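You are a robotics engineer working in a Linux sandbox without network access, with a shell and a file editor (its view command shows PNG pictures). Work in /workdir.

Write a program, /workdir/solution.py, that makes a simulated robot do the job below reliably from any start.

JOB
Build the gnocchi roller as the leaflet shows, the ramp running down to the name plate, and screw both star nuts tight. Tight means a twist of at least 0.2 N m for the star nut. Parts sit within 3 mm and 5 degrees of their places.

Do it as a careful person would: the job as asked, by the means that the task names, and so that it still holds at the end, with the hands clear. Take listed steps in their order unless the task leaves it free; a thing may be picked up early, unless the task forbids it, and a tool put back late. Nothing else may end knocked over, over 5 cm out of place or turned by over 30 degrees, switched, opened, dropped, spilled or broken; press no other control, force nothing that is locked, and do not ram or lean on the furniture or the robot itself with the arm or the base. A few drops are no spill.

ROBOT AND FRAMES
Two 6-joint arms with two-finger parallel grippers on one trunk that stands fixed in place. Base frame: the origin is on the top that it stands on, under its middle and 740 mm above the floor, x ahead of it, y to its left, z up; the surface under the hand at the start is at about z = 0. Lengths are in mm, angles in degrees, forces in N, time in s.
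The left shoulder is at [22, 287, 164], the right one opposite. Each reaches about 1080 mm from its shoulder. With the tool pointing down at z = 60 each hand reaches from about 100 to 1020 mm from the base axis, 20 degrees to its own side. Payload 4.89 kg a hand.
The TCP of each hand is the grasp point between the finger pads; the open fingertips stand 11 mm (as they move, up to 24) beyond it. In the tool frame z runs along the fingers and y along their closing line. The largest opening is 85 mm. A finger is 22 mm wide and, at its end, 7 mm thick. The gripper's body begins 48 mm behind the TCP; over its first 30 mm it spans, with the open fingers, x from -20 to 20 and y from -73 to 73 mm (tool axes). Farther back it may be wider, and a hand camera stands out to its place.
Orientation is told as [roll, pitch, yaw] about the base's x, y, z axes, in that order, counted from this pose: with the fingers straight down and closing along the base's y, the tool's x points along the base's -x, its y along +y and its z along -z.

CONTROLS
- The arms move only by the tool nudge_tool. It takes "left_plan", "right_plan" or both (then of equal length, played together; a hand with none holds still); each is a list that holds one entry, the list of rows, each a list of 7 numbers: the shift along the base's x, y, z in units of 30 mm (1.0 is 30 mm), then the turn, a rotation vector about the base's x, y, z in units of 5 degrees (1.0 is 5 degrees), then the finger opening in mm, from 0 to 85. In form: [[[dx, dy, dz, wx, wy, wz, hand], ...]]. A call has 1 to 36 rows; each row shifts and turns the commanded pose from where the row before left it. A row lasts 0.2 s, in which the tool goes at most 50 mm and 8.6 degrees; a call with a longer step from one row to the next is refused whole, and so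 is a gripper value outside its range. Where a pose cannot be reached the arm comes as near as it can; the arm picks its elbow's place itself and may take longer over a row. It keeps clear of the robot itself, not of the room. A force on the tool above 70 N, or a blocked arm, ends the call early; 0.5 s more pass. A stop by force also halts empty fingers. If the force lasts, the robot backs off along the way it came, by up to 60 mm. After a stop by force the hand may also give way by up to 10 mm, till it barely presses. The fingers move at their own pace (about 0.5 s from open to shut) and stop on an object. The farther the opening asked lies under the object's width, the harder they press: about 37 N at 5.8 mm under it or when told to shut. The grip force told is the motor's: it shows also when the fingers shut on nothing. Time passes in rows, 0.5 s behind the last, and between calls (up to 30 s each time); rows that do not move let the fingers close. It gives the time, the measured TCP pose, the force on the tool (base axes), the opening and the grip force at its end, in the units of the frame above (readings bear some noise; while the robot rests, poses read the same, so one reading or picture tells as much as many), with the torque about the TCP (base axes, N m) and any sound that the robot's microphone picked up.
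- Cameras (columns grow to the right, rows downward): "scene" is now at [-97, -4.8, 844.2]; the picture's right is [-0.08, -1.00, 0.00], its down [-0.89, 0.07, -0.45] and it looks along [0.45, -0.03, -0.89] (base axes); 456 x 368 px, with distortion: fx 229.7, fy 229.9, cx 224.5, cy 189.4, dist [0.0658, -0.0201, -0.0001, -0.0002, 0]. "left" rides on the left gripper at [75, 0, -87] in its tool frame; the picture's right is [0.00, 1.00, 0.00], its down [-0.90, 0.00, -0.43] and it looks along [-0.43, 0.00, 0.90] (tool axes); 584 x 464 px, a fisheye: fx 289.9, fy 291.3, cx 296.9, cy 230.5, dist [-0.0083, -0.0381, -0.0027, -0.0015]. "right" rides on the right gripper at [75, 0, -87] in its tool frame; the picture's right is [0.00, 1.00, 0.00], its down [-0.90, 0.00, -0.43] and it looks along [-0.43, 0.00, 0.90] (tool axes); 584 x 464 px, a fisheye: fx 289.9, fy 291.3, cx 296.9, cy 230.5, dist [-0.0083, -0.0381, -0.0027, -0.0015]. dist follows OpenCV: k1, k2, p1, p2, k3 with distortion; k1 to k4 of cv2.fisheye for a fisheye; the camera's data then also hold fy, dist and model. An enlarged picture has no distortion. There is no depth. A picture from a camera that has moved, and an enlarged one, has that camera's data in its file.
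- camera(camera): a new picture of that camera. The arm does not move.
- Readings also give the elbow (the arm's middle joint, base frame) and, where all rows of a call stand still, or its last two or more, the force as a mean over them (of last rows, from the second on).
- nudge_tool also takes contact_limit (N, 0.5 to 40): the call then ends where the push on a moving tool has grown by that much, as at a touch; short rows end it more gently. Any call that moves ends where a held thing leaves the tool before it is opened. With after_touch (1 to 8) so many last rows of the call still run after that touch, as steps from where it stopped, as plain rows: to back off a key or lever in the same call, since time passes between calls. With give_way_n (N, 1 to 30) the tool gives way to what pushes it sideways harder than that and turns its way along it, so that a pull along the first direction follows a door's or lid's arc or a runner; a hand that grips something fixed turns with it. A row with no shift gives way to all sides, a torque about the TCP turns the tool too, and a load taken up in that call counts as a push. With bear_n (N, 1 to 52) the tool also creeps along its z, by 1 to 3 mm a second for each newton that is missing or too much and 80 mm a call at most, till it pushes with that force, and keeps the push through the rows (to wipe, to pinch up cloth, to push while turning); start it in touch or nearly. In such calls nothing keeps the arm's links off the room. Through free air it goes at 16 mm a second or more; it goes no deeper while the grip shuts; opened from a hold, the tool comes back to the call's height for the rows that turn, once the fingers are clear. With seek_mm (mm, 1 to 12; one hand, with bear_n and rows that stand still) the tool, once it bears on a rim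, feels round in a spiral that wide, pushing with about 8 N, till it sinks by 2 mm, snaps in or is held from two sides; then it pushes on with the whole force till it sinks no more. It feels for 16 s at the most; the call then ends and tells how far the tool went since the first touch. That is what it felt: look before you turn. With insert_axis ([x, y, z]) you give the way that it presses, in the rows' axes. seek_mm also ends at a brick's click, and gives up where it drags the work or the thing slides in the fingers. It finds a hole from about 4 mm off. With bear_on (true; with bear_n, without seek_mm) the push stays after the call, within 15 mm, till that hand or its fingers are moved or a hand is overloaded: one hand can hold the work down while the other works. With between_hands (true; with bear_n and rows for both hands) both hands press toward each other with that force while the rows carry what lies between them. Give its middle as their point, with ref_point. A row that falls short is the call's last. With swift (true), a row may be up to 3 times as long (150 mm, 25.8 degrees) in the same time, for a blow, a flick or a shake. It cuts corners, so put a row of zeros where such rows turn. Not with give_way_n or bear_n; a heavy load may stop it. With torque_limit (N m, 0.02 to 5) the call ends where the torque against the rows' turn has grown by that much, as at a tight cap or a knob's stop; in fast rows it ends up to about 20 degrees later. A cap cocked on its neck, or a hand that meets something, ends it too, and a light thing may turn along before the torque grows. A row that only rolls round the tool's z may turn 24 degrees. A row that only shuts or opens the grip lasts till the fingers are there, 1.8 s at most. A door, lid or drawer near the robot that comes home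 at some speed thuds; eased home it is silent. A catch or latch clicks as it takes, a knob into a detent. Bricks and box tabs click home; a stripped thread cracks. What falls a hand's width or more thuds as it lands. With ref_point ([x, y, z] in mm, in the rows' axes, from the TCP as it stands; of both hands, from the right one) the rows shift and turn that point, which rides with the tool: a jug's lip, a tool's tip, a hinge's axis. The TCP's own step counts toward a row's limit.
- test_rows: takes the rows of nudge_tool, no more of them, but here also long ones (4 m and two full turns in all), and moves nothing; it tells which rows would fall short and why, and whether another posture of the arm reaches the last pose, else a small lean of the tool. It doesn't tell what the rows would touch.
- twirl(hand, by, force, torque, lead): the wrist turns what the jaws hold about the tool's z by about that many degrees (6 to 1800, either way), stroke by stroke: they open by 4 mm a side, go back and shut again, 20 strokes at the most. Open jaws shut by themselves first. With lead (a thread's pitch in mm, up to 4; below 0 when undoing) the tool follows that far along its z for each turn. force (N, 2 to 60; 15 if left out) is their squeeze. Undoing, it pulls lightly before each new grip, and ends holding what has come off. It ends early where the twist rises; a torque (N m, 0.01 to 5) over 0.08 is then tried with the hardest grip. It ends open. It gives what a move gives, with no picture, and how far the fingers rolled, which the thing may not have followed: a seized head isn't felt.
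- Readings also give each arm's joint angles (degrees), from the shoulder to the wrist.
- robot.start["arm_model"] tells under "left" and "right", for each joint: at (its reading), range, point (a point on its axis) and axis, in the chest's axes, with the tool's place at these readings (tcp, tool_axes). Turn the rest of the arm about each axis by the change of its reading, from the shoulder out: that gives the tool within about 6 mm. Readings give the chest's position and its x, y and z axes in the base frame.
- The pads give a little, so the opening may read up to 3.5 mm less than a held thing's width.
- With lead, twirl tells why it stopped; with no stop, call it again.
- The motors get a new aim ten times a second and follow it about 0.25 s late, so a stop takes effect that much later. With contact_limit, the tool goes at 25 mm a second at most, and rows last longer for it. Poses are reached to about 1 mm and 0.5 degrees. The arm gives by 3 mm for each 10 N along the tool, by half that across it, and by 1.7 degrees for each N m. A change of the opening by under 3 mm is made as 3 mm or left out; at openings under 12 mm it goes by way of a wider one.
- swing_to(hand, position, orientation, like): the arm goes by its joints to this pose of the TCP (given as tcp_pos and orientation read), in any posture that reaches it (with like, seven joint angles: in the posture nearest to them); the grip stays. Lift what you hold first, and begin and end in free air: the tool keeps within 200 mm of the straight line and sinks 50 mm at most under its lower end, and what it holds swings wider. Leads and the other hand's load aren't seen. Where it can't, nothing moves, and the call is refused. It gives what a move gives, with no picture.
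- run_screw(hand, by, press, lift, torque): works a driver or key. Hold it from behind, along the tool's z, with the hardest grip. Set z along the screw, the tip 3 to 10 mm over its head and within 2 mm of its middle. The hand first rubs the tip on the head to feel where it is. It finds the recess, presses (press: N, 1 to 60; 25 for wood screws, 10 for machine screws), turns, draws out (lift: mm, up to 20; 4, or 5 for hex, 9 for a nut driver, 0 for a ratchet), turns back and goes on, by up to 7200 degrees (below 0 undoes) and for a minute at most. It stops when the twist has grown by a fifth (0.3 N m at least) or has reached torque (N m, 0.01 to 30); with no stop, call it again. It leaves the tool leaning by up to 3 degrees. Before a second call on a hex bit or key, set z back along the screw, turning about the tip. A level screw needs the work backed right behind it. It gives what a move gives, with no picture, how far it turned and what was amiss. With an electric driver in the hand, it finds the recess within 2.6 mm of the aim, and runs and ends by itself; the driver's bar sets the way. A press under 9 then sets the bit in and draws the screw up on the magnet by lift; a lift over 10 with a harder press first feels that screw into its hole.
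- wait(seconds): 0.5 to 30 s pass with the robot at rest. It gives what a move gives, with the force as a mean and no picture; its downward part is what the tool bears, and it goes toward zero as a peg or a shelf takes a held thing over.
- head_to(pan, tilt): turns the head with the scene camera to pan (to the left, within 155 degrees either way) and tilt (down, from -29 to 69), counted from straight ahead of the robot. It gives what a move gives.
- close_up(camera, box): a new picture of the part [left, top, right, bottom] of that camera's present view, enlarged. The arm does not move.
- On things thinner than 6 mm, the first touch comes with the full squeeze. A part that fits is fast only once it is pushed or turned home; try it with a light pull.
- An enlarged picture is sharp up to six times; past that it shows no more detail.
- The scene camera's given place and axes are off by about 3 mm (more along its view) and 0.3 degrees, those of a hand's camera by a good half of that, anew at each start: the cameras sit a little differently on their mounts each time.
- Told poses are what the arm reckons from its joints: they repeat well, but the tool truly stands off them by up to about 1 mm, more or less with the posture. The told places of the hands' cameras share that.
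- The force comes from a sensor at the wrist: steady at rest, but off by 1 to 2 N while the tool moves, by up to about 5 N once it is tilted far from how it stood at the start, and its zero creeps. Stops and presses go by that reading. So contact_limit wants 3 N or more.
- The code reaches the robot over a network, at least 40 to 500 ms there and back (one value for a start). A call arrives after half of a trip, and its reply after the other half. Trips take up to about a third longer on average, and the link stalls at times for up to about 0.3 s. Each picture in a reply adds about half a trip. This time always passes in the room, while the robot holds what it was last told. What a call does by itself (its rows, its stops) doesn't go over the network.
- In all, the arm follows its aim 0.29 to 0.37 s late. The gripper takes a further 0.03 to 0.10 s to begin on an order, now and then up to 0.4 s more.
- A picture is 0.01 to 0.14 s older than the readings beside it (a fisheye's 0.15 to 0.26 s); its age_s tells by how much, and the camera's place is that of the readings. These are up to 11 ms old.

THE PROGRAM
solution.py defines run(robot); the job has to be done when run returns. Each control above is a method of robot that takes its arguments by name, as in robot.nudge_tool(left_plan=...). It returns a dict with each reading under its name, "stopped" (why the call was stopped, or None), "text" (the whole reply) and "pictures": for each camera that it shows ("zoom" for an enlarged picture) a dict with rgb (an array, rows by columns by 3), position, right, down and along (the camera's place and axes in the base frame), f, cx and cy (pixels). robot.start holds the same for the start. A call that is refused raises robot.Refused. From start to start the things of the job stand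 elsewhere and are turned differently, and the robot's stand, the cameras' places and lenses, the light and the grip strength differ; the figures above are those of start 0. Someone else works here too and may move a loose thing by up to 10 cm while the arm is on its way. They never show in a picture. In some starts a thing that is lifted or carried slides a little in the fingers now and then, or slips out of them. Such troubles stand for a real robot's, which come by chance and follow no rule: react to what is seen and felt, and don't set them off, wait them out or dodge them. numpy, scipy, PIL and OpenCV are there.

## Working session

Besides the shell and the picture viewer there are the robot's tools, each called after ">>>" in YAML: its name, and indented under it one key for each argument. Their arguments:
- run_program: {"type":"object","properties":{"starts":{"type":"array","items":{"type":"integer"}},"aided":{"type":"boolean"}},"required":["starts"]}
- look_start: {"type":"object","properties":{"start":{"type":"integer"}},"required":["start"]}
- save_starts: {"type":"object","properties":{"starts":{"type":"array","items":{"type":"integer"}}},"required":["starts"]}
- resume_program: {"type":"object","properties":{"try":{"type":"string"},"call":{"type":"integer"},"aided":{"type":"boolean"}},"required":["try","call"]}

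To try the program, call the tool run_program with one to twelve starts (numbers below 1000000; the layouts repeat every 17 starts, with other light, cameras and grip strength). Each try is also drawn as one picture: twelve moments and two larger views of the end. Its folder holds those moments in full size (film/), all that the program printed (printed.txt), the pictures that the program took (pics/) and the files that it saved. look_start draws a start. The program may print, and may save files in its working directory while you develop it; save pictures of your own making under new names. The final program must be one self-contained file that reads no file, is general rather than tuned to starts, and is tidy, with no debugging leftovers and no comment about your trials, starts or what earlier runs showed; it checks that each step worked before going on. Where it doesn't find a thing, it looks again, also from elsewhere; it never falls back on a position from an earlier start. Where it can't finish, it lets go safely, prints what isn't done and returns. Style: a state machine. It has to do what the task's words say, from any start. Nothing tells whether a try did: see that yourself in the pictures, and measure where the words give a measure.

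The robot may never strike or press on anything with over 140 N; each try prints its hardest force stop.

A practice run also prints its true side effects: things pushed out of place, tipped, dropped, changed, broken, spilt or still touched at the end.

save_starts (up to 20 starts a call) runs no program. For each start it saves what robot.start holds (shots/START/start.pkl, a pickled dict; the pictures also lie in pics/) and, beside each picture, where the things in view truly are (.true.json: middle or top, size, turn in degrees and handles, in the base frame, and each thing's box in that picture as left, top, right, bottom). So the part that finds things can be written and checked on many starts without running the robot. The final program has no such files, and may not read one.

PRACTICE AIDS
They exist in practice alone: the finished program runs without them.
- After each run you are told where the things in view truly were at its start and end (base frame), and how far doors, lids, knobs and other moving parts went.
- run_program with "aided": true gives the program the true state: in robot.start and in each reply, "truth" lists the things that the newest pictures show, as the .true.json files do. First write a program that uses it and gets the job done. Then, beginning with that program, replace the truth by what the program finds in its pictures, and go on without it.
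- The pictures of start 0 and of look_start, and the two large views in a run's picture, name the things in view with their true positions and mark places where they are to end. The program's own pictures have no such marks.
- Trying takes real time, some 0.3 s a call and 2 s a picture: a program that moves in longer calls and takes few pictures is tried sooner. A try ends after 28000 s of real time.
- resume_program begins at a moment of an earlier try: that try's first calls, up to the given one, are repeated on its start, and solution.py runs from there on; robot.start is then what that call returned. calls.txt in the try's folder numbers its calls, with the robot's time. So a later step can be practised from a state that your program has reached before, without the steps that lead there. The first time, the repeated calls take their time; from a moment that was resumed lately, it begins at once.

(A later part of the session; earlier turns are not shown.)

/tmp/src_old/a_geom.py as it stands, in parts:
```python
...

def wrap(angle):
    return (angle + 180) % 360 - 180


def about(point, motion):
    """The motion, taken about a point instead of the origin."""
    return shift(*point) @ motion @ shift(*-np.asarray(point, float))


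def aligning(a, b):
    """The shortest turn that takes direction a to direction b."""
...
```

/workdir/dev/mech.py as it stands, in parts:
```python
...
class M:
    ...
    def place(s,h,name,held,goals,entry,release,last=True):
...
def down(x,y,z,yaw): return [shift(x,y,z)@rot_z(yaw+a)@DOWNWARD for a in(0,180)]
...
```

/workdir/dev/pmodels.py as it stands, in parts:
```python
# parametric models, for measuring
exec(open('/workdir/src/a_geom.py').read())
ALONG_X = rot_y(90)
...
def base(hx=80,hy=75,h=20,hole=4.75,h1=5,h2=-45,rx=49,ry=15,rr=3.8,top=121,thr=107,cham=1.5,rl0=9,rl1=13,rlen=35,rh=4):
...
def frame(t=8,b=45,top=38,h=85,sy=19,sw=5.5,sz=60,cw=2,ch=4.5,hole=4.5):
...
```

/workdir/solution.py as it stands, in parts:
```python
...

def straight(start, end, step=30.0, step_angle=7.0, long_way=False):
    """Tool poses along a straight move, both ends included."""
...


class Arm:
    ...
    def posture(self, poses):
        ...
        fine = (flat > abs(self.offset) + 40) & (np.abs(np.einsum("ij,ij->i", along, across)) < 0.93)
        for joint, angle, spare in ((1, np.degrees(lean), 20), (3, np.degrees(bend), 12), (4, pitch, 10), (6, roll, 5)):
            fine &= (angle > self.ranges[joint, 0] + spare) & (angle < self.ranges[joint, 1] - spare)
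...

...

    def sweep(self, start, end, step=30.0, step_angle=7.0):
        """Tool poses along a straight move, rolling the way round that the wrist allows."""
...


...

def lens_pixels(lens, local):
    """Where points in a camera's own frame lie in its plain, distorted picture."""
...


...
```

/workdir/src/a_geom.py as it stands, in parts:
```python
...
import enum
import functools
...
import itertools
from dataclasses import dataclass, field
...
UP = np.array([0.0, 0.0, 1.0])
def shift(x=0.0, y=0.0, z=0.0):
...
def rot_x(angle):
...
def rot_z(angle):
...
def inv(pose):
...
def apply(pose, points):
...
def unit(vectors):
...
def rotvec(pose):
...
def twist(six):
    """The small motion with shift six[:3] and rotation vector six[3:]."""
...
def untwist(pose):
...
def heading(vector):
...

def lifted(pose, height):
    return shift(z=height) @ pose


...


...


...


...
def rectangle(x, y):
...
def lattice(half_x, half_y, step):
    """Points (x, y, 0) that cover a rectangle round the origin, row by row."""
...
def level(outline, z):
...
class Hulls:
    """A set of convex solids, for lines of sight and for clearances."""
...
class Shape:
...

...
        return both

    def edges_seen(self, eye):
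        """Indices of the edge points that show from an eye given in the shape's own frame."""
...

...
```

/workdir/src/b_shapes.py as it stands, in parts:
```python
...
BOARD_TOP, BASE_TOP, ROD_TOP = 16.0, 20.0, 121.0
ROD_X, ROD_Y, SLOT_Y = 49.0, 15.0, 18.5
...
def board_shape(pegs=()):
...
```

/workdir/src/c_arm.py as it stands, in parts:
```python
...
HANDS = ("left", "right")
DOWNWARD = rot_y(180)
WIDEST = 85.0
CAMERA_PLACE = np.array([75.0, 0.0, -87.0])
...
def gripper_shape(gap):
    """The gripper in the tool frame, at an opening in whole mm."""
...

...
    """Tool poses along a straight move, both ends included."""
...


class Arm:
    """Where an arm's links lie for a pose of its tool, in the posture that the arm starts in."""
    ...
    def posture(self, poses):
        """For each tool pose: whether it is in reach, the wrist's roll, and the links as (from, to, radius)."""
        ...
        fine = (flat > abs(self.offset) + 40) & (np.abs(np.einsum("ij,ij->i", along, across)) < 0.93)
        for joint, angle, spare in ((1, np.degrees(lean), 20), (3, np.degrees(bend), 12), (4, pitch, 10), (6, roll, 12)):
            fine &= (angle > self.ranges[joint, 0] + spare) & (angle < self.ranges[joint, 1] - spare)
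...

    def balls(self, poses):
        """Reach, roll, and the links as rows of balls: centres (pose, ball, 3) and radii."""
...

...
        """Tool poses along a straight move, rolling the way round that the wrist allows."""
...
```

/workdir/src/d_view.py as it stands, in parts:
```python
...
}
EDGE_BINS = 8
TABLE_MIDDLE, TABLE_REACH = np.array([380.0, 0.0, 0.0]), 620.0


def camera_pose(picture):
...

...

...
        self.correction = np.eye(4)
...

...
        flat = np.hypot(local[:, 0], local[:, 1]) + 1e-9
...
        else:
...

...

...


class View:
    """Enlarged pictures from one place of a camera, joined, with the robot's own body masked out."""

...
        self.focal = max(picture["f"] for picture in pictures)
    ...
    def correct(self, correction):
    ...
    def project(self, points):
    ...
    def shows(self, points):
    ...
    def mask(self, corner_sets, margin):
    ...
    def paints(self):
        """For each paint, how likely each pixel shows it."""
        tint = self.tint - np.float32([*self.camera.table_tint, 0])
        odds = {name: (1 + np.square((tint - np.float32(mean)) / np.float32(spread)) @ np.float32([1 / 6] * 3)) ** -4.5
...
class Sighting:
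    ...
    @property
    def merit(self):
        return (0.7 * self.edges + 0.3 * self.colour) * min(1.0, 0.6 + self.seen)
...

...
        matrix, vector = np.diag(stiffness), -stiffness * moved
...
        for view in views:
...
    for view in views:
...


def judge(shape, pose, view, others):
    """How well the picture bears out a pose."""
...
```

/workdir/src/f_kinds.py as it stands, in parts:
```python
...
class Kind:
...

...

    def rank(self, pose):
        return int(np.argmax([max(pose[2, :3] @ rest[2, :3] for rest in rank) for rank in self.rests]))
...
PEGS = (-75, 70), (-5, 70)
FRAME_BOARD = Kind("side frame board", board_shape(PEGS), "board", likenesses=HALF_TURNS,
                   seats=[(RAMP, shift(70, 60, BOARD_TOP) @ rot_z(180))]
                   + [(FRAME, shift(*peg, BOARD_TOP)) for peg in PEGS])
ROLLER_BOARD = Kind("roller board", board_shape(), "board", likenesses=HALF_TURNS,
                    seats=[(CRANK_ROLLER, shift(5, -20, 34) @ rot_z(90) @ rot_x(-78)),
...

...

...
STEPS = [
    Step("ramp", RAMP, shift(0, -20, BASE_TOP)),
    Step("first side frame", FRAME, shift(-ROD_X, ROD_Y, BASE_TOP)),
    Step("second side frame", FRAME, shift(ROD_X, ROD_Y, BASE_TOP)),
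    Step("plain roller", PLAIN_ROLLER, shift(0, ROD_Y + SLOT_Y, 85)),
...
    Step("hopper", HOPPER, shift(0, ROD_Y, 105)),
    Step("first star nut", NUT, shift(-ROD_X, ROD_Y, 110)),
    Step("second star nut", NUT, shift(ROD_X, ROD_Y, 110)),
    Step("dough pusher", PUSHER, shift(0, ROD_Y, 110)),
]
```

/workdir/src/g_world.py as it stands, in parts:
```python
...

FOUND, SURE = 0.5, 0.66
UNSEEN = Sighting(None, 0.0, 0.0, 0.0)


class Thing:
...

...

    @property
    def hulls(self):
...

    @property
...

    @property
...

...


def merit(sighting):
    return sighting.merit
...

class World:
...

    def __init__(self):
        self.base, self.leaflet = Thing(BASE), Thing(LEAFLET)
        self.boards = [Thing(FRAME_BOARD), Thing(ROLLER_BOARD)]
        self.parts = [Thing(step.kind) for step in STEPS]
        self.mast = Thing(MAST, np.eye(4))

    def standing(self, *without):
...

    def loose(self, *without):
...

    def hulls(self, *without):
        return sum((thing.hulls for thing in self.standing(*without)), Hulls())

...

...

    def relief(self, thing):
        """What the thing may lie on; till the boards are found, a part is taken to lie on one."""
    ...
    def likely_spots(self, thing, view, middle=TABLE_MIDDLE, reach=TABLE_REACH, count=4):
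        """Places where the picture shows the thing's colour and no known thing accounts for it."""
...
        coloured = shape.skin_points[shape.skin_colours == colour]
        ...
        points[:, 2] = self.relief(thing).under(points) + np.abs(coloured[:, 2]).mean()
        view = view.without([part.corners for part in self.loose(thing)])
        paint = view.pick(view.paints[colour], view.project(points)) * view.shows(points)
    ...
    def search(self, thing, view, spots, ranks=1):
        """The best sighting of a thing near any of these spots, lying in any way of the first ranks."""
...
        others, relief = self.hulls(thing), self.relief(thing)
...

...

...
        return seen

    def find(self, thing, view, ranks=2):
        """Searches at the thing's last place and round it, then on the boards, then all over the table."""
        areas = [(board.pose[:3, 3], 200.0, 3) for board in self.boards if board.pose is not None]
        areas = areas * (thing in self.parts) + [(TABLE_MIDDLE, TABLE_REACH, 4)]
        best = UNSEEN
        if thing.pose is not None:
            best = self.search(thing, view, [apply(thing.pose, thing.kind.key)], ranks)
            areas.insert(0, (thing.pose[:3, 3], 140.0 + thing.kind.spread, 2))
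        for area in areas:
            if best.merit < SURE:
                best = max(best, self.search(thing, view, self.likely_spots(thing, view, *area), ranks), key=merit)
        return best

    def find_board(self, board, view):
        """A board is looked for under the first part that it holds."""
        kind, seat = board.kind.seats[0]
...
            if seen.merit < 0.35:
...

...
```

```bash
cd /workdir; cp -r src /tmp/src_old; python3 - <<'E'
import re
def sub(f,a,b,n=1):
    s=open(f).read(); assert s.count(a)>=1,(f,a); open(f,'w').write(s.replace(a,b) if n==0 else s.replace(a,b,n))
A,C,D,F,G='src/a_geom.py','src/c_arm.py','src/d_view.py','src/f_kinds.py','src/g_world.py'
sub(A,'import functools\n','import functools\nimport heapq\n')
sub(A,'''def lifted(pose, height):
    return shift(z=height) @ pose
''','''def lifted(pose, height):
    return shift(z=height) @ pose


def backed(pose, distance):
    """A tool pose, drawn back along the fingers."""
    return pose @ shift(z=-distance)


def between(a, b):
    """The distance and the angle from one pose to another."""
    return np.linalg.norm(a[:3, 3] - b[:3, 3]), np.linalg.norm(rotvec(inv(a) @ b))


def levelled(pose):
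    """The pose of something that stands flat on the table."""
    return shift(*pose[:2, 3]) @ rot_z(heading(pose[:2, 0]))
''')
sub(A,'''def wrap(angle):
    return (angle + 180) % 360 - 180


def about(point, motion):
    """The motion, taken about a point instead of the origin."""
    return shift(*point) @ motion @ shift(*-np.asarray(point, float))


''','')
sub(A,'''    def edges_seen(self, eye):''','''    def carrying(self, other, place):
        """This shape with another on it, which takes up room and hides some of it."""
        both = copy.copy(self)
        both.hulls = self.hulls + other.hulls.moved(place)
        both.points = np.r_[self.points, apply(place, other.points)]
        return both

    def edges_seen(self, eye):''')
sub(C,'(6, roll, 5))','(6, roll, 12))')
sub(C,'def sweep(self, start, end, step=30.0, step_angle=7.0):','def sweep(self, start, end, step, step_angle):')
sub(C,'def straight(start, end, step=30.0, step_angle=7.0, long_way=False):','def straight(start, end, step, step_angle, long_way=False):')
sub(D,'EDGE_BINS = 8\n','EDGE_BINS = 8\nTABLE_MIDDLE, TABLE_REACH = np.array([380.0, 0.0, 0.0]), 620.0\n')
s=open(D).read()
a=s.index('def lens_pixels'); b=s.index('class View:')
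s=s[:a]+'''class Camera:
    """A camera's lens, how it truly sits against its told place, and the tint that the table has in it."""

    def __init__(self, robot, name):
        self.robot, self.name = robot, name
        self.lens = robot.start["pictures"][name]
        self.correction = np.eye(4)
        self.table_tint = np.array([0.18, 0.33])

    def pixels(self, pose, points):
        """Where points lie in the plain, distorted picture taken from a pose."""
        local, k = apply(inv(pose), points), self.lens["dist"]
        flat = np.hypot(local[:, 0], local[:, 1]) + 1e-9
        if self.lens["model"] == "fisheye":
            off_axis = np.arctan2(flat, local[:, 2])
        else:
            off_axis = np.minimum(flat / np.maximum(local[:, 2], 1), 1.6)
        radius = off_axis * (1 + k[0] * off_axis ** 2 + k[1] * off_axis ** 4)
        return local[:, :2] * (radius / flat * self.lens["f"])[:, None] + [self.lens["cx"], self.lens["cy"]]

    def zoom(self, boxes):
        limits = np.tile(self.lens["rgb"].shape[1::-1], 2)
        boxes = np.clip(np.round(boxes), 0, limits).astype(int).tolist()
        return View([self.robot.close_up(camera=self.name, box=box)["pictures"]["zoom"] for box in boxes], self)

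    def balance(self, view):
        """Takes the commonest tint near the expected one for the table's."""
        points = TABLE_MIDDLE + lattice(200, 350, 8)
        tints = view.pick(view.tint, view.project(points[view.shows(points)]))[:, :2]
        for width in (3, 2, 1, 1, 1) * (len(tints) > 100):
            weights = np.exp(-np.square((tints - self.table_tint) / [0.04, 0.06] / width).sum(1))
            self.table_tint = np.average(tints, axis=0, weights=weights + 1e-9)


'''+s[b:]
open(D,'w').write(s)
sub(D,'''    def __init__(self, pictures, correction, table_tint):
        self.told = camera_pose(pictures[0])
        self.correct(correction)''','''    def __init__(self, pictures, camera):
        self.camera, self.told = camera, camera_pose(pictures[0])
        self.correct(camera.correction)''')
sub(D,'        self.table_tint = table_tint\n','')
sub(D,'[*self.table_tint, 0]','[*self.camera.table_tint, 0]')
sub(D,'''def judge(shape, pose, view, others):''','''def calibrate(views, shape, pose, others, camera_slack, slack):
    """Finds how a camera truly sits, together with the pose of a thing that its views show."""
    stiffness, moved = 1 / np.square(np.r_[camera_slack, slack]), np.zeros(12)
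    for reach in np.repeat((6, 4, 3, 2, 1.2, 0.8, 0.6), 2):
        matrix, vector = np.diag(stiffness), -stiffness * moved
        placed = pose @ twist(moved[6:])
        for view in views:
            view.correct(twist(moved[:6]))
            link, shown = inv(view.pose) @ placed, edges_in_view(shape, placed, view, others)
            chain = np.c_[-np.eye(6), np.array([untwist(link @ twist(axis / 100) @ inv(link)) * 100
                                                for axis in np.eye(6)]).T]
            if len(shown) >= 8:
                weights, pulls = edge_equations(shape, shown, placed, view, reach, view.pose)
                matrix, vector = matrix + chain.T @ weights @ chain, vector + chain.T @ pulls
        moved = moved + np.linalg.solve(matrix, vector)
    for view in views:
        view.correct(twist(moved[:6]))
    return twist(moved[:6]), pose @ twist(moved[6:])


def judge(shape, pose, view, others):''')
sub(F,'''    def rank(self, pose):''','''    def nearest(self, pose, other):
        """Of the poses that look like this one, the nearest to another."""
        return pose @ max(self.likenesses, key=lambda like: np.sum((pose @ like)[:3, :3] * other[:3, :3]))

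    def rank(self, pose):''')
sub(F,'board_shape(PEGS), "board",\n                   seats=[(RAMP, shift(70, 60, BOARD_TOP) @ rot_z(180))] + [(FRAME, shift(*peg, BOARD_TOP)) for peg in PEGS])',
 'board_shape(PEGS), "board", likenesses=HALF_TURNS,\n                   seats=[(RAMP, shift(70, 60, BOARD_TOP) @ rot_z(180))]\n                   + [(FRAME, shift(*peg, BOARD_TOP)) for peg in PEGS])')
sub(F,'Kind("roller board", board_shape(), "board",','Kind("roller board", board_shape(), "board", likenesses=HALF_TURNS,')
s=open(F).read(); a=s.index('Step = collections')
s=s[:a]+'''Step = collections.namedtuple("Step", "name kind place spins", defaults=[(0,)])

# The leaflet's steps, with each part's place on the base. The crank is on the right, seen from the name plate,
# and may stand at any of its spins.
STEPS = [
    Step("ramp", RAMP, shift(0, -20, BASE_TOP)),
    Step("first side frame", FRAME, shift(-ROD_X, ROD_Y, BASE_TOP)),
    Step("second side frame", FRAME, shift(ROD_X, ROD_Y, BASE_TOP)),
    Step("plain roller", PLAIN_ROLLER, shift(0, ROD_Y + SLOT_Y, 85)),
    Step("crank roller", CRANK_ROLLER, shift(0, ROD_Y - SLOT_Y, 85), leans(70, 10)),
    Step("hopper", HOPPER, shift(0, ROD_Y, 105)),
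    Step("first star nut", NUT, shift(-ROD_X, ROD_Y, 110)),
    Step("second star nut", NUT, shift(ROD_X, ROD_Y, 110)),
    Step("dough pusher", PUSHER, shift(0, ROD_Y, 110)),
]
'''
open(F,'w').write(s)
E
cat > src/e_hand.py <<'E'


# ---------------------------------------------------------------- moving and looking

ROW_STEP, ROW_ANGLE = 35.0, 7.0
PARKS = {"left": shift(330, 270, 620) @ DOWNWARD, "right": shift(330, -270, 620) @ DOWNWARD}


class Setback(Exception):
    """Something did not go as meant."""


def rows_through(poses, opening):
    return [[*map(float, np.r_[(b[:3, 3] - a[:3, 3]) / 30, rotvec(b @ inv(a)) / 5]), float(opening)]
            for a, b in zip(poses, poses[1:])]


class Hand:
    """One arm with its gripper and its camera."""

    def __init__(self, body, name):
        self.body, self.name, self.opening = body, name, WIDEST
        start = body.robot.start
        self.arm = Arm(start["arm_model"][name], np.array(start["chest position"]))
        self.read(start)
        self.camera = Camera(body.robot, name)
        self.mount = inv(self.pose) @ camera_pose(self.camera.lens)

    def read(self, reply):
        self.pose = shift(*reply[self.name + "_tcp_pos"])
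        self.pose[:3, :3] = Rotation.from_euler("xyz", reply[self.name + "_orientation"], degrees=True).as_matrix()
        self.pose = self.pose @ DOWNWARD
        self.gap = reply[self.name + "_finger_gap"]

    @property
    def shape(self):
        return gripper_shape(int(np.clip(round(self.gap), 0, WIDEST)))

    @property
    def parked(self):
        return between(self.pose, PARKS[self.name])[0] < 15

    def sweep(self, stops, step=ROW_STEP, step_angle=ROW_ANGLE):
        return np.array([pose for a, b in zip(stops, stops[1:]) for pose in self.arm.sweep(a, b, step, step_angle)[1:]])

    def follow(self, poses, **options):
        """Takes the tool through these poses, one to a row, and lets it come to rest.
        Returns why it stopped early, or None."""
        for first in range(0, len(poses), 32):
            piece = [*straight(self.pose, poses[first], 45, 8), *poses[first + 1:first + 32]]
            rows = rows_through(piece + piece[-1:] * 2, self.opening)
            stopped = self.body.call("nudge_tool", **{self.name + "_plan": [rows]}, **options)["stopped"]
            distance, angle = between(self.pose, piece[-1])
            if stopped or distance > 8 or angle > 3:
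                return stopped or "the arm fell short"
        return None

    def move(self, target, step=ROW_STEP, **options):
        """A straight move that has to arrive."""
        stopped = self.follow(straight(self.pose, target, step, ROW_ANGLE)[1:], **options)
        if stopped:
            raise Setback(stopped)

    def feel(self, target, force, step=2.5):
        """A slow straight move that ends at a touch. Returns why it stopped early, or None."""
        return self.follow(straight(self.pose, target, step, ROW_ANGLE)[1:], contact_limit=force)

    def travel(self, stops):
        """A move through free air, by way of these poses."""
        stopped = self.follow(self.sweep([self.pose, *stops]))
        if stopped:
            raise Setback(stopped)

    def reaches(self, stops):
        """Whether the robot itself says that the hand can go by way of these poses."""
        rows = rows_through([self.pose, *self.sweep([self.pose, *stops], 200, 45)], 60)
        try:
            reply = self.body.robot.test_rows(**{self.name + "_plan": [rows]})
        except self.body.robot.Refused:
            return False
        return "short" not in reply["text"]

    def grip(self, opening):
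        self.opening = float(np.clip(opening, 0, WIDEST))
        self.follow([self.pose])

    def settle(self, target, within):
        """Closes in on a pose till the measured pose agrees with it."""
        for _ in range(4):
            if max(between(self.pose, target)) > within:
                self.move(target, step=10)

    def look(self, points, margin=10.0, tiles=1):
        """An enlarged view of the region of these points, made of tiles x tiles pictures."""
        eye = self.pose @ self.mount
        pixels, lens = self.camera.pixels(eye, points), self.camera.lens
        scale = lens["f"] / np.linalg.norm(points - eye[:3, 3], axis=1).mean()
        half = np.clip(np.ptp(pixels, axis=0).max() / 2 + margin * scale, 50, 170)
        centre = np.array([lens["cx"], lens["cy"]])
        middle = ((pixels.min(0) + pixels.max(0)) / 2).clip(centre - 215 + half, centre + 215 - half)
        size = min(half, 1.15 * half / tiles)
        middles = middle + list(itertools.product(np.linspace(size - half, half - size, tiles), repeat=2))
        view = self.camera.zoom(np.c_[middles - size, middles + size])
        view.mask([apply(self.pose, solid.corners) for solid in self.shape.in_view.solids], 1.5)
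        return view


class Body:
    """The robot: its two hands and its head."""

    def __init__(self, robot):
        self.robot = robot
        self.hands = [Hand(self, name) for name in HANDS]
        self.camera = Camera(robot, "scene")
        self.eye = None

    def call(self, control, **arguments):
        reply = getattr(self.robot, control)(**arguments)
        for hand in self.hands:
            hand.read(reply)
        return reply

    def face_table(self):
        self.call("head_to", pan=0, tilt=62)
        self.eye = camera_pose(self.robot.camera(camera="scene")["pictures"]["scene"])

    def survey(self):
        """The head's view of the table."""
        tile = level(rectangle(158, 200), 0)
        tiles = [self.camera.pixels(self.eye, tile + [x, y, 0]) for x in (370, 85, 655) for y in (0, -370, 370)]
        view = self.camera.zoom([np.r_[corners.min(0), corners.max(0)] for corners in tiles])
        ball = unit(list(itertools.product((-1, 0, 1), repeat=3)))
        for hand in self.hands:
            view.mask([apply(hand.pose, solid.corners) for solid in hand.shape.in_view.solids], 8)
            view.mask([np.r_[a + radius * ball, b + radius * ball]
                       for a, b, radius in hand.arm.posture(hand.pose[None])[2]], 10)
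        view.mask([solid.corners for solid in MAST.shape.hulls.solids], 8)
        return view
E
python3 - <<'E'
G='/workdir/src/g_world.py'
s=open(G).read()
a=s.index('TABLE_MIDDLE, TABLE_REACH'); b=s.index('def merit(')
s=s[:a]+'''FOUND, SURE = 0.5, 0.66
UNSEEN = Sighting(None, 0.0, 0.0, 0.0)


class Thing:
    """Its pose is None while it is not known to lie anywhere. Clarity is how well the head last saw it."""

    def __init__(self, kind, pose=None):
        self.kind, self.shape, self.pose, self.clarity = kind, kind.shape, pose, 0.0

    @property
    def hulls(self):
        return self.shape.hulls.moved(self.pose)

    @property
    def corners(self):
        return apply(self.pose, self.shape.corners)

    @property
    def middle(self):
        return apply(self.pose, self.shape.middle)

    def put(self, pose):
        self.pose = pose if self.pose is None else self.kind.nearest(pose, self.pose)


'''+s[b:]
a=s.index('class World:'); b=s.index('    def relief(')
s=s[:a]+'''class World:
    """The base carries the parts that are mounted; the list of parts holds the loose ones."""

    def __init__(self):
        self.base, self.leaflet = Thing(BASE), Thing(LEAFLET)
        self.boards = [Thing(FRAME_BOARD), Thing(ROLLER_BOARD)]
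        self.parts = [Thing(step.kind) for step in STEPS]
        self.mast = Thing(MAST, np.eye(4))

    def standing(self, *without):
        things = [self.base, self.leaflet, *self.boards, *self.parts, self.mast]
        return [thing for thing in things if thing.pose is not None and thing not in without]

    def loose(self, *without):
        return [part for part in self.standing(*without) if part in self.parts]

    def hulls(self, *without):
        return sum((thing.hulls for thing in self.standing(*without)), Hulls())

    def top(self, *without):
        """The height of the tallest thing but the leaflet."""
        things = self.standing(self.leaflet, self.mast, *without)
        return max([ROD_TOP] + [apply(thing.pose, thing.shape.points)[:, 2].max() for thing in things])

    def mount(self, part, place):
        self.parts.remove(part)
        self.base.shape = self.base.shape.carrying(part.shape, place)

'''+s[b:]
s=s.replace("shape, colour = thing.kind.shape, thing.kind.colour","shape, colour = thing.shape, thing.kind.colour")
s=s.replace("[apply(part.pose, part.kind.shape.corners) for part in self.loose(thing)]","[part.corners for part in self.loose(thing)]")
s=s.replace("kind, shape = thing.kind, thing.kind.shape","kind, shape = thing.kind, thing.shape")
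a=s.index('    def find(self')
s=s[:a]+'''    def track(self, thing, view):
        """A sighting of a thing at its last place."""
        if thing in self.parts:
            tilt = 1.5 if thing.pose[2, 2] > 0.999 else 6.0
            return fit(thing.shape, thing.pose, view, self.hulls(thing), [5, 5, 1.5, tilt, tilt, 5])
        return fit(thing.shape, levelled(thing.pose), view, self.hulls(thing), [4, 4, 0.5, 0.2, 0.2, 2])

    def locate(self, thing, view):
        """A sighting of a thing at or near its last place, however it lies."""
        seen = self.track(thing, view)
        if seen.merit < (0.75 if thing in self.parts else FOUND):
            found = self.search(thing, view, [apply(thing.pose, thing.kind.key)], ranks=3)
            return found if found.merit > seen.merit + 0.02 else seen
        return seen

    def find(self, thing, view, ranks=2):
        """Searches at the thing's last place and round it, then on the boards, then all over the table."""
        areas = [(board.pose[:3, 3], 200.0, 3) for board in self.boards if board.pose is not None]
        areas = areas * (thing in self.parts) + [(TABLE_MIDDLE, TABLE_REACH, 4)]
        best = UNSEEN
        if thing.pose is not None:
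            best = self.search(thing, view, [apply(thing.pose, thing.kind.key)], ranks)
            areas.insert(0, (thing.pose[:3, 3], 140.0 + thing.kind.spread, 2))
        for area in areas:
            if best.merit < SURE:
                best = max(best, self.search(thing, view, self.likely_spots(thing, view, *area), ranks), key=merit)
        return best

    def find_board(self, board, view):
        """A board is looked for under the first part that it holds."""
        kind, seat = board.kind.seats[0]
        anchor = max([self.find(part, view, ranks=1) for part in self.parts if part.kind is kind] + [UNSEEN], key=merit)
        if anchor.merit > FOUND:
            board.pose = levelled(anchor.pose @ inv(seat))
            seen = self.locate(board, view)
            if seen.merit < 0.35:
                seen = self.search(board, view, anchor.pose[:3, 3] + lattice(90, 90, 90))
            if seen.merit > 0.35:
                board.put(seen.pose)

    def take_stock(self, view, ranks=2):
        """Finds what the view shows of all that has no known place."""
        for thing in (self.leaflet, self.base):
            if thing.pose is None:
                self.note(thing, self.find(thing, view))
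        for board in self.boards:
            if board.pose is None:
                self.find_board(board, view)
        seats = [(kind, board.pose @ seat) for board in self.boards if board.pose is not None
                 for kind, seat in board.kind.seats]
        for part in sorted(self.parts, key=lambda part: -part.shape.radius):
            if part.pose is None:
                seen = self.search(part, view, [apply(seat, kind.key) for kind, seat in seats if kind is part.kind])
                self.note(part, seen if seen.merit > FOUND else self.find(part, view, ranks))

    def note(self, thing, seen):
        if seen.merit > FOUND:
            thing.put(seen.pose)
            thing.clarity = seen.merit

    def review(self, view):
        """Checks all things against the head's view, and searches for those that have moved."""
        doubtful = []
        for thing in self.standing(self.mast):
            seen = self.track(thing, view)
            if seen.merit < max(0.35, 0.8 * thing.clarity):
                doubtful.append((thing, seen))
            elif thing not in self.parts or thing.kind.apart(thing.pose, seen.pose) > 6:
                self.note(thing, seen)
        for thing, seen in doubtful:
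            found = self.find(thing, view, ranks=3)
            if found.merit > max(FOUND, seen.merit + 0.1):
                self.note(thing, found)
            elif seen.merit > 0.4 or seen.seen < 0.25:
                thing.clarity = seen.merit
            elif thing not in (self.leaflet, *self.boards):
                thing.pose = None
        self.take_stock(view, ranks=3 if doubtful else 2)
'''
open(G,'w').write(s)
E
cat > src/h_plan.py <<'E'


# ---------------------------------------------------------------- planning

STEEPEST = 63.0
HOVER = 70.0
HEADROOM = 27.0

Place = collections.namedtuple("Place", "pose cost")
Plan = collections.namedtuple("Plan", "cost hand part grasp place opening release")
Fingers = collections.namedtuple("Fingers", "cost opening")


def thinned(points, cell):
    return points[np.unique(points // cell, axis=0, return_index=True)[1]]


def turns_between(a, b):
    return np.degrees(np.arccos(np.clip(((a[..., :3, :3] * b[..., :3, :3]).sum((-1, -2)) - 1) / 2, -1, 1)))


class Room:
    """All that a hand, its arm and the part that it handles have to keep clear of."""

    def __init__(self, world, hand, part=None):
        self.hand, self.part = hand, part
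        self.hulls, self.top = world.hulls(part), world.top(part)
        self.points = np.concatenate([apply(thing.pose, thing.shape.points) for thing in world.standing(part)])
        self.tree, self.coarse_tree = cKDTree(self.points), cKDTree(thinned(self.points, 12))
        other = next(other for other in hand.body.hands if other is not hand)
        _, _, centres, radii = other.arm.balls(other.pose[None])
        columns = [each.arm.root * [1, 1, share] for each in (hand, other) for share in (0.2, 0.4, 0.6, 0.8, 1)]
        fingers = apply(other.pose, [[x, 0, z] for x, z in ((0, -20), (0, -70), (0, -120), (50, -100))])
        self.robot_centres = np.r_[centres[0], columns, fingers]
        self.robot_radii = np.r_[radii, [60] * len(columns), [65] * len(fingers)]
        self.finger_cache = {}

    def arm_gaps(self, poses):
        """For each tool pose: how near the arm comes to the things (far below 0 if out of reach), and its roll."""
        fine, roll, centres, radii = self.hand.arm.balls(poses)
        distances = self.coarse_tree.query(centres, distance_upper_bound=95)[0]
        return np.where(fine, (np.minimum(distances, centres[..., 2]) - radii).min(1), -np.inf), roll

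    def strain(self, poses):
        """How awkward each tool pose is for the arm; infinite where it will not do."""
        lean = np.degrees(np.arccos(np.clip(-poses[..., 2, 2], -1, 1)))
        costs, upright = np.full(lean.shape, np.inf), lean < STEEPEST
        if upright.any():
            gaps, roll = self.arm_gaps(poses[upright])
            costs[upright] = np.where(gaps > -8, (lean[upright] / 32) ** 2 + (roll / 150) ** 2
                                      + np.maximum(0, 30 - gaps) / 8, np.inf)
        return costs

    def gap(self, shape, poses, reach=10.0):
        """How near a shape comes to the table and the things at any of these poses."""
        points = np.concatenate([apply(pose, shape.points) for pose in poses])
        gap = min(points[:, 2].min(), self.hulls.distance(points, reach).min())
        if gap > 0:
            near = self.tree.query_ball_point(apply(poses[0], shape.middle), shape.radius + reach)
            if near:
                gap = min(gap, shape.hulls.distance(apply(inv(poses[0]), self.points[near]), reach).min())
        return gap

    def fingers(self, pose, width):
        """The best opening to come to a grasp with or to leave it with, and a cost for how tight that is."""
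        key = (width, *(pose[:3] * [10, 10, 10, 1]).round(1).ravel())
        if key not in self.finger_cache:
            shut = self.gap(gripper_shape(round(width)), [lifted(pose, height) for height in (0, 15, 40, 80)])
            room, opening = shut, None
            for spare in (2.5, 4, 6, 9) * bool(shut > 0.5):
                wider = min(round(width + 2 * spare), WIDEST)
                gap = self.gap(gripper_shape(wider), [backed(pose, back) for back in (0, 12, 35, HOVER)])
                gap = min(gap, 0.35 * (wider - width))
                if opening is not None and gap <= room:
                    break
                room, opening = gap, wider
            room = min(room, shut)
            self.finger_cache[key] = Fingers(0.6 * max(0, 5 - room) if room > 0.5 else np.inf, opening)
        return self.finger_cache[key]

    def outline(self, hold):
        """Points of the gripper and of its load, in the tool frame."""
        points = gripper_shape(60).points[::4]
        return points if hold is None else np.r_[points, apply(hold, self.part.shape.points[::4])]

    def above(self, pose, hold=None, headroom=HEADROOM):
        """The tool pose, raised till the hand and its load are higher than the things."""
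        return lifted(pose, max(0.0, self.top + headroom - apply(pose, self.outline(hold))[:, 2].min()))

    def clear(self, stops, hold, margin, arm_margin):
        """Whether hand, load and arm keep their distance on the way from stop to stop."""
        poses = self.hand.sweep(stops, 25, 10)
        gaps, roll = self.arm_gaps(poses)
        if gaps.min() < arm_margin or np.abs(np.diff(roll, prepend=roll[0])).max() > 90:
            return False
        _, _, centres, radii = self.hand.arm.balls(poses)
        if (np.linalg.norm(centres[:, 12:, None] - self.robot_centres, axis=3)
                - radii[12:, None] - self.robot_radii)[..., :-14].min() < 10:
            return False
        points = np.array([apply(pose, self.outline(hold)) for pose in poses])
        own = np.linalg.norm(points[:, ::12, None] - centres[:, None, :30], axis=3) - radii[:30]
        robot = np.linalg.norm(points[:, ::12, None] - self.robot_centres, axis=3) - self.robot_radii
        return min(own.min(), robot.min()) > 5 and self.hulls.distance(points.reshape(-1, 3), margin).min() >= margin

    def route(self, start, end, hold=None):
        """Stops on a way from one tool pose to another: up, across and down. None if there is no way."""
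        arm_margin = min(self.arm_gaps(np.array([start, end]))[0].clip(-8, 15)) - 4
        for margin, headroom in itertools.product((25.0, 10.0), (HEADROOM, 60, 110, 170, 250)):
            up, across = self.above(start, hold, headroom), self.above(end, hold, headroom)
            if (self.clear([up, across], hold, margin, arm_margin)
                    and self.gap(gripper_shape(40), straight(end, across, 25, 10)) > 0
                    and self.gap(gripper_shape(40), straight(up, start, 25, 10)[:-1]) > -4):
                return [up, across, end]
        return None

    def viewpoints(self, point, distance):
        """Tool poses from which the hand's camera sees a point past the fingers, the easiest first."""
        aim = inv(shift(*CAMERA_PLACE + distance * np.array([-0.2, 0, 1])))
        poses = np.array([shift(*point) @ rot_z(yaw) @ DOWNWARD @ aim for yaw in range(0, 360, 30)])
        costs = self.strain(poses) + turns_between(poses, self.hand.pose) / 180
        return [poses[i] for i in np.argsort(costs) if np.isfinite(costs[i])]

    def way_to(self, pose):
        """A way for the empty hand that the robot agrees with, or None."""
        stops = self.route(self.hand.pose, pose)
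        return stops if stops and self.hand.reaches(stops) else None

    def plan(self, options, places, holding=False):
        """The cheapest way to take the part with one of these grasps to one of these places, or None."""
        holds = np.array([grasp.pose for grasp in options])
        picks = self.part.pose @ holds
        costs = np.array([grasp.cost for grasp in options]) + (
            0 if holding else self.strain(picks) + turns_between(picks, self.hand.pose) / 300)
        usable = np.flatnonzero(np.isfinite(costs))
        goals = np.array([place.pose for place in places])[:, None] @ holds[usable]
        totals = (costs[usable] + self.strain(goals) + turns_between(goals, picks[usable]) / 300
                  + np.array([place.cost for place in places])[:, None])
        queue = [(totals[j, i], 0, j, i) for j, i in np.argwhere(np.isfinite(totals))]
        heapq.heapify(queue)
        ways_in, misses = {}, 0
        while queue and misses < 12:
            cost, stage, j, i = heapq.heappop(queue)
            grasp, pick, goal = options[usable[i]], picks[usable[i]], goals[j, i]
            if stage < 2:
                cost += 0 if holding and stage == 0 else self.fingers((pick, goal)[stage], grasp.width).cost
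                if np.isfinite(cost) and ways_in.get(i, True) is not None:
                    heapq.heappush(queue, (cost, stage + 1, j, i))
                continue
            if i not in ways_in:
                stops = [] if holding else self.route(self.hand.pose, backed(pick, HOVER))
                ways_in[i] = stops if holding or stops and self.hand.reaches(stops + [pick]) else None
            if ways_in[i] is not None:
                stops = self.route(pick, goal, inv(grasp.pose))
                if stops and self.hand.reaches(ways_in[i] + [pick] + stops):
                    return Plan(cost, self.hand, self.part, grasp, places[j].pose,
                                self.fingers(pick, grasp.width).opening, self.fingers(goal, grasp.width).opening)
                misses += 1
        return None


def final_places(world, step):
    """The poses in which a step's part is right."""
    return [Place(world.base.pose @ step.place @ rot_x(spin) @ like, abs(spin) / 40)
            for spin in step.spins for like in step.kind.likenesses]


def resting_places(world, part, ranks):
    """Free places on the boards where a part can be put down in a rest of these ranks."""
    hulls, kind = world.hulls(part, *world.boards), part.kind
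    spots = []
    for board in world.boards:
        if board.pose is not None:
            seats = np.array([seat[:2, 3] for _, seat in board.kind.seats])
            edge = min(kind.shape.radius, 45)
            spots += [apply(board.pose, spot + BOARD_TOP * UP) for spot in lattice(110 - edge, 135 - edge, 20)
                      if np.linalg.norm(seats - spot[:2], axis=1).min() > 60]
    spots = np.array(spots).reshape(-1, 3)
    room = np.min([hulls.distance(spots + height * UP, 150.0) for height in (5, 25, 60)], axis=0) if len(spots) else 0
    costs = (np.linalg.norm(spots - TABLE_MIDDLE, axis=1) / 200 + np.maximum(0, 300 - spots[:, 0]) / 50
             + np.maximum(0, kind.shape.radius + 50 - room) / 15)
    chosen = []
    for i in np.argsort(costs):
        if len(chosen) < 4 and all(np.linalg.norm(spots[i] - spots[j]) > 70 for j in chosen):
            chosen.append(i)
    places = []
    for i, rank, yaw in itertools.product(chosen, ranks, range(0, 360, 30)):
        pose = rot_z(yaw) @ kind.rests[rank][0]
        pose = shift(*spots[i] - apply(pose, kind.shape.middle) * [1, 1, 0]) @ pose
        pose = lifted(pose, BOARD_TOP - apply(pose, kind.shape.corners)[:, 2].min())
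        if hulls.distance(apply(pose, kind.shape.points[::5])).min() > 8:
            places.append(Place(pose, costs[i] + 5 * rank))
    return places
E
```

```text
(no output)
```

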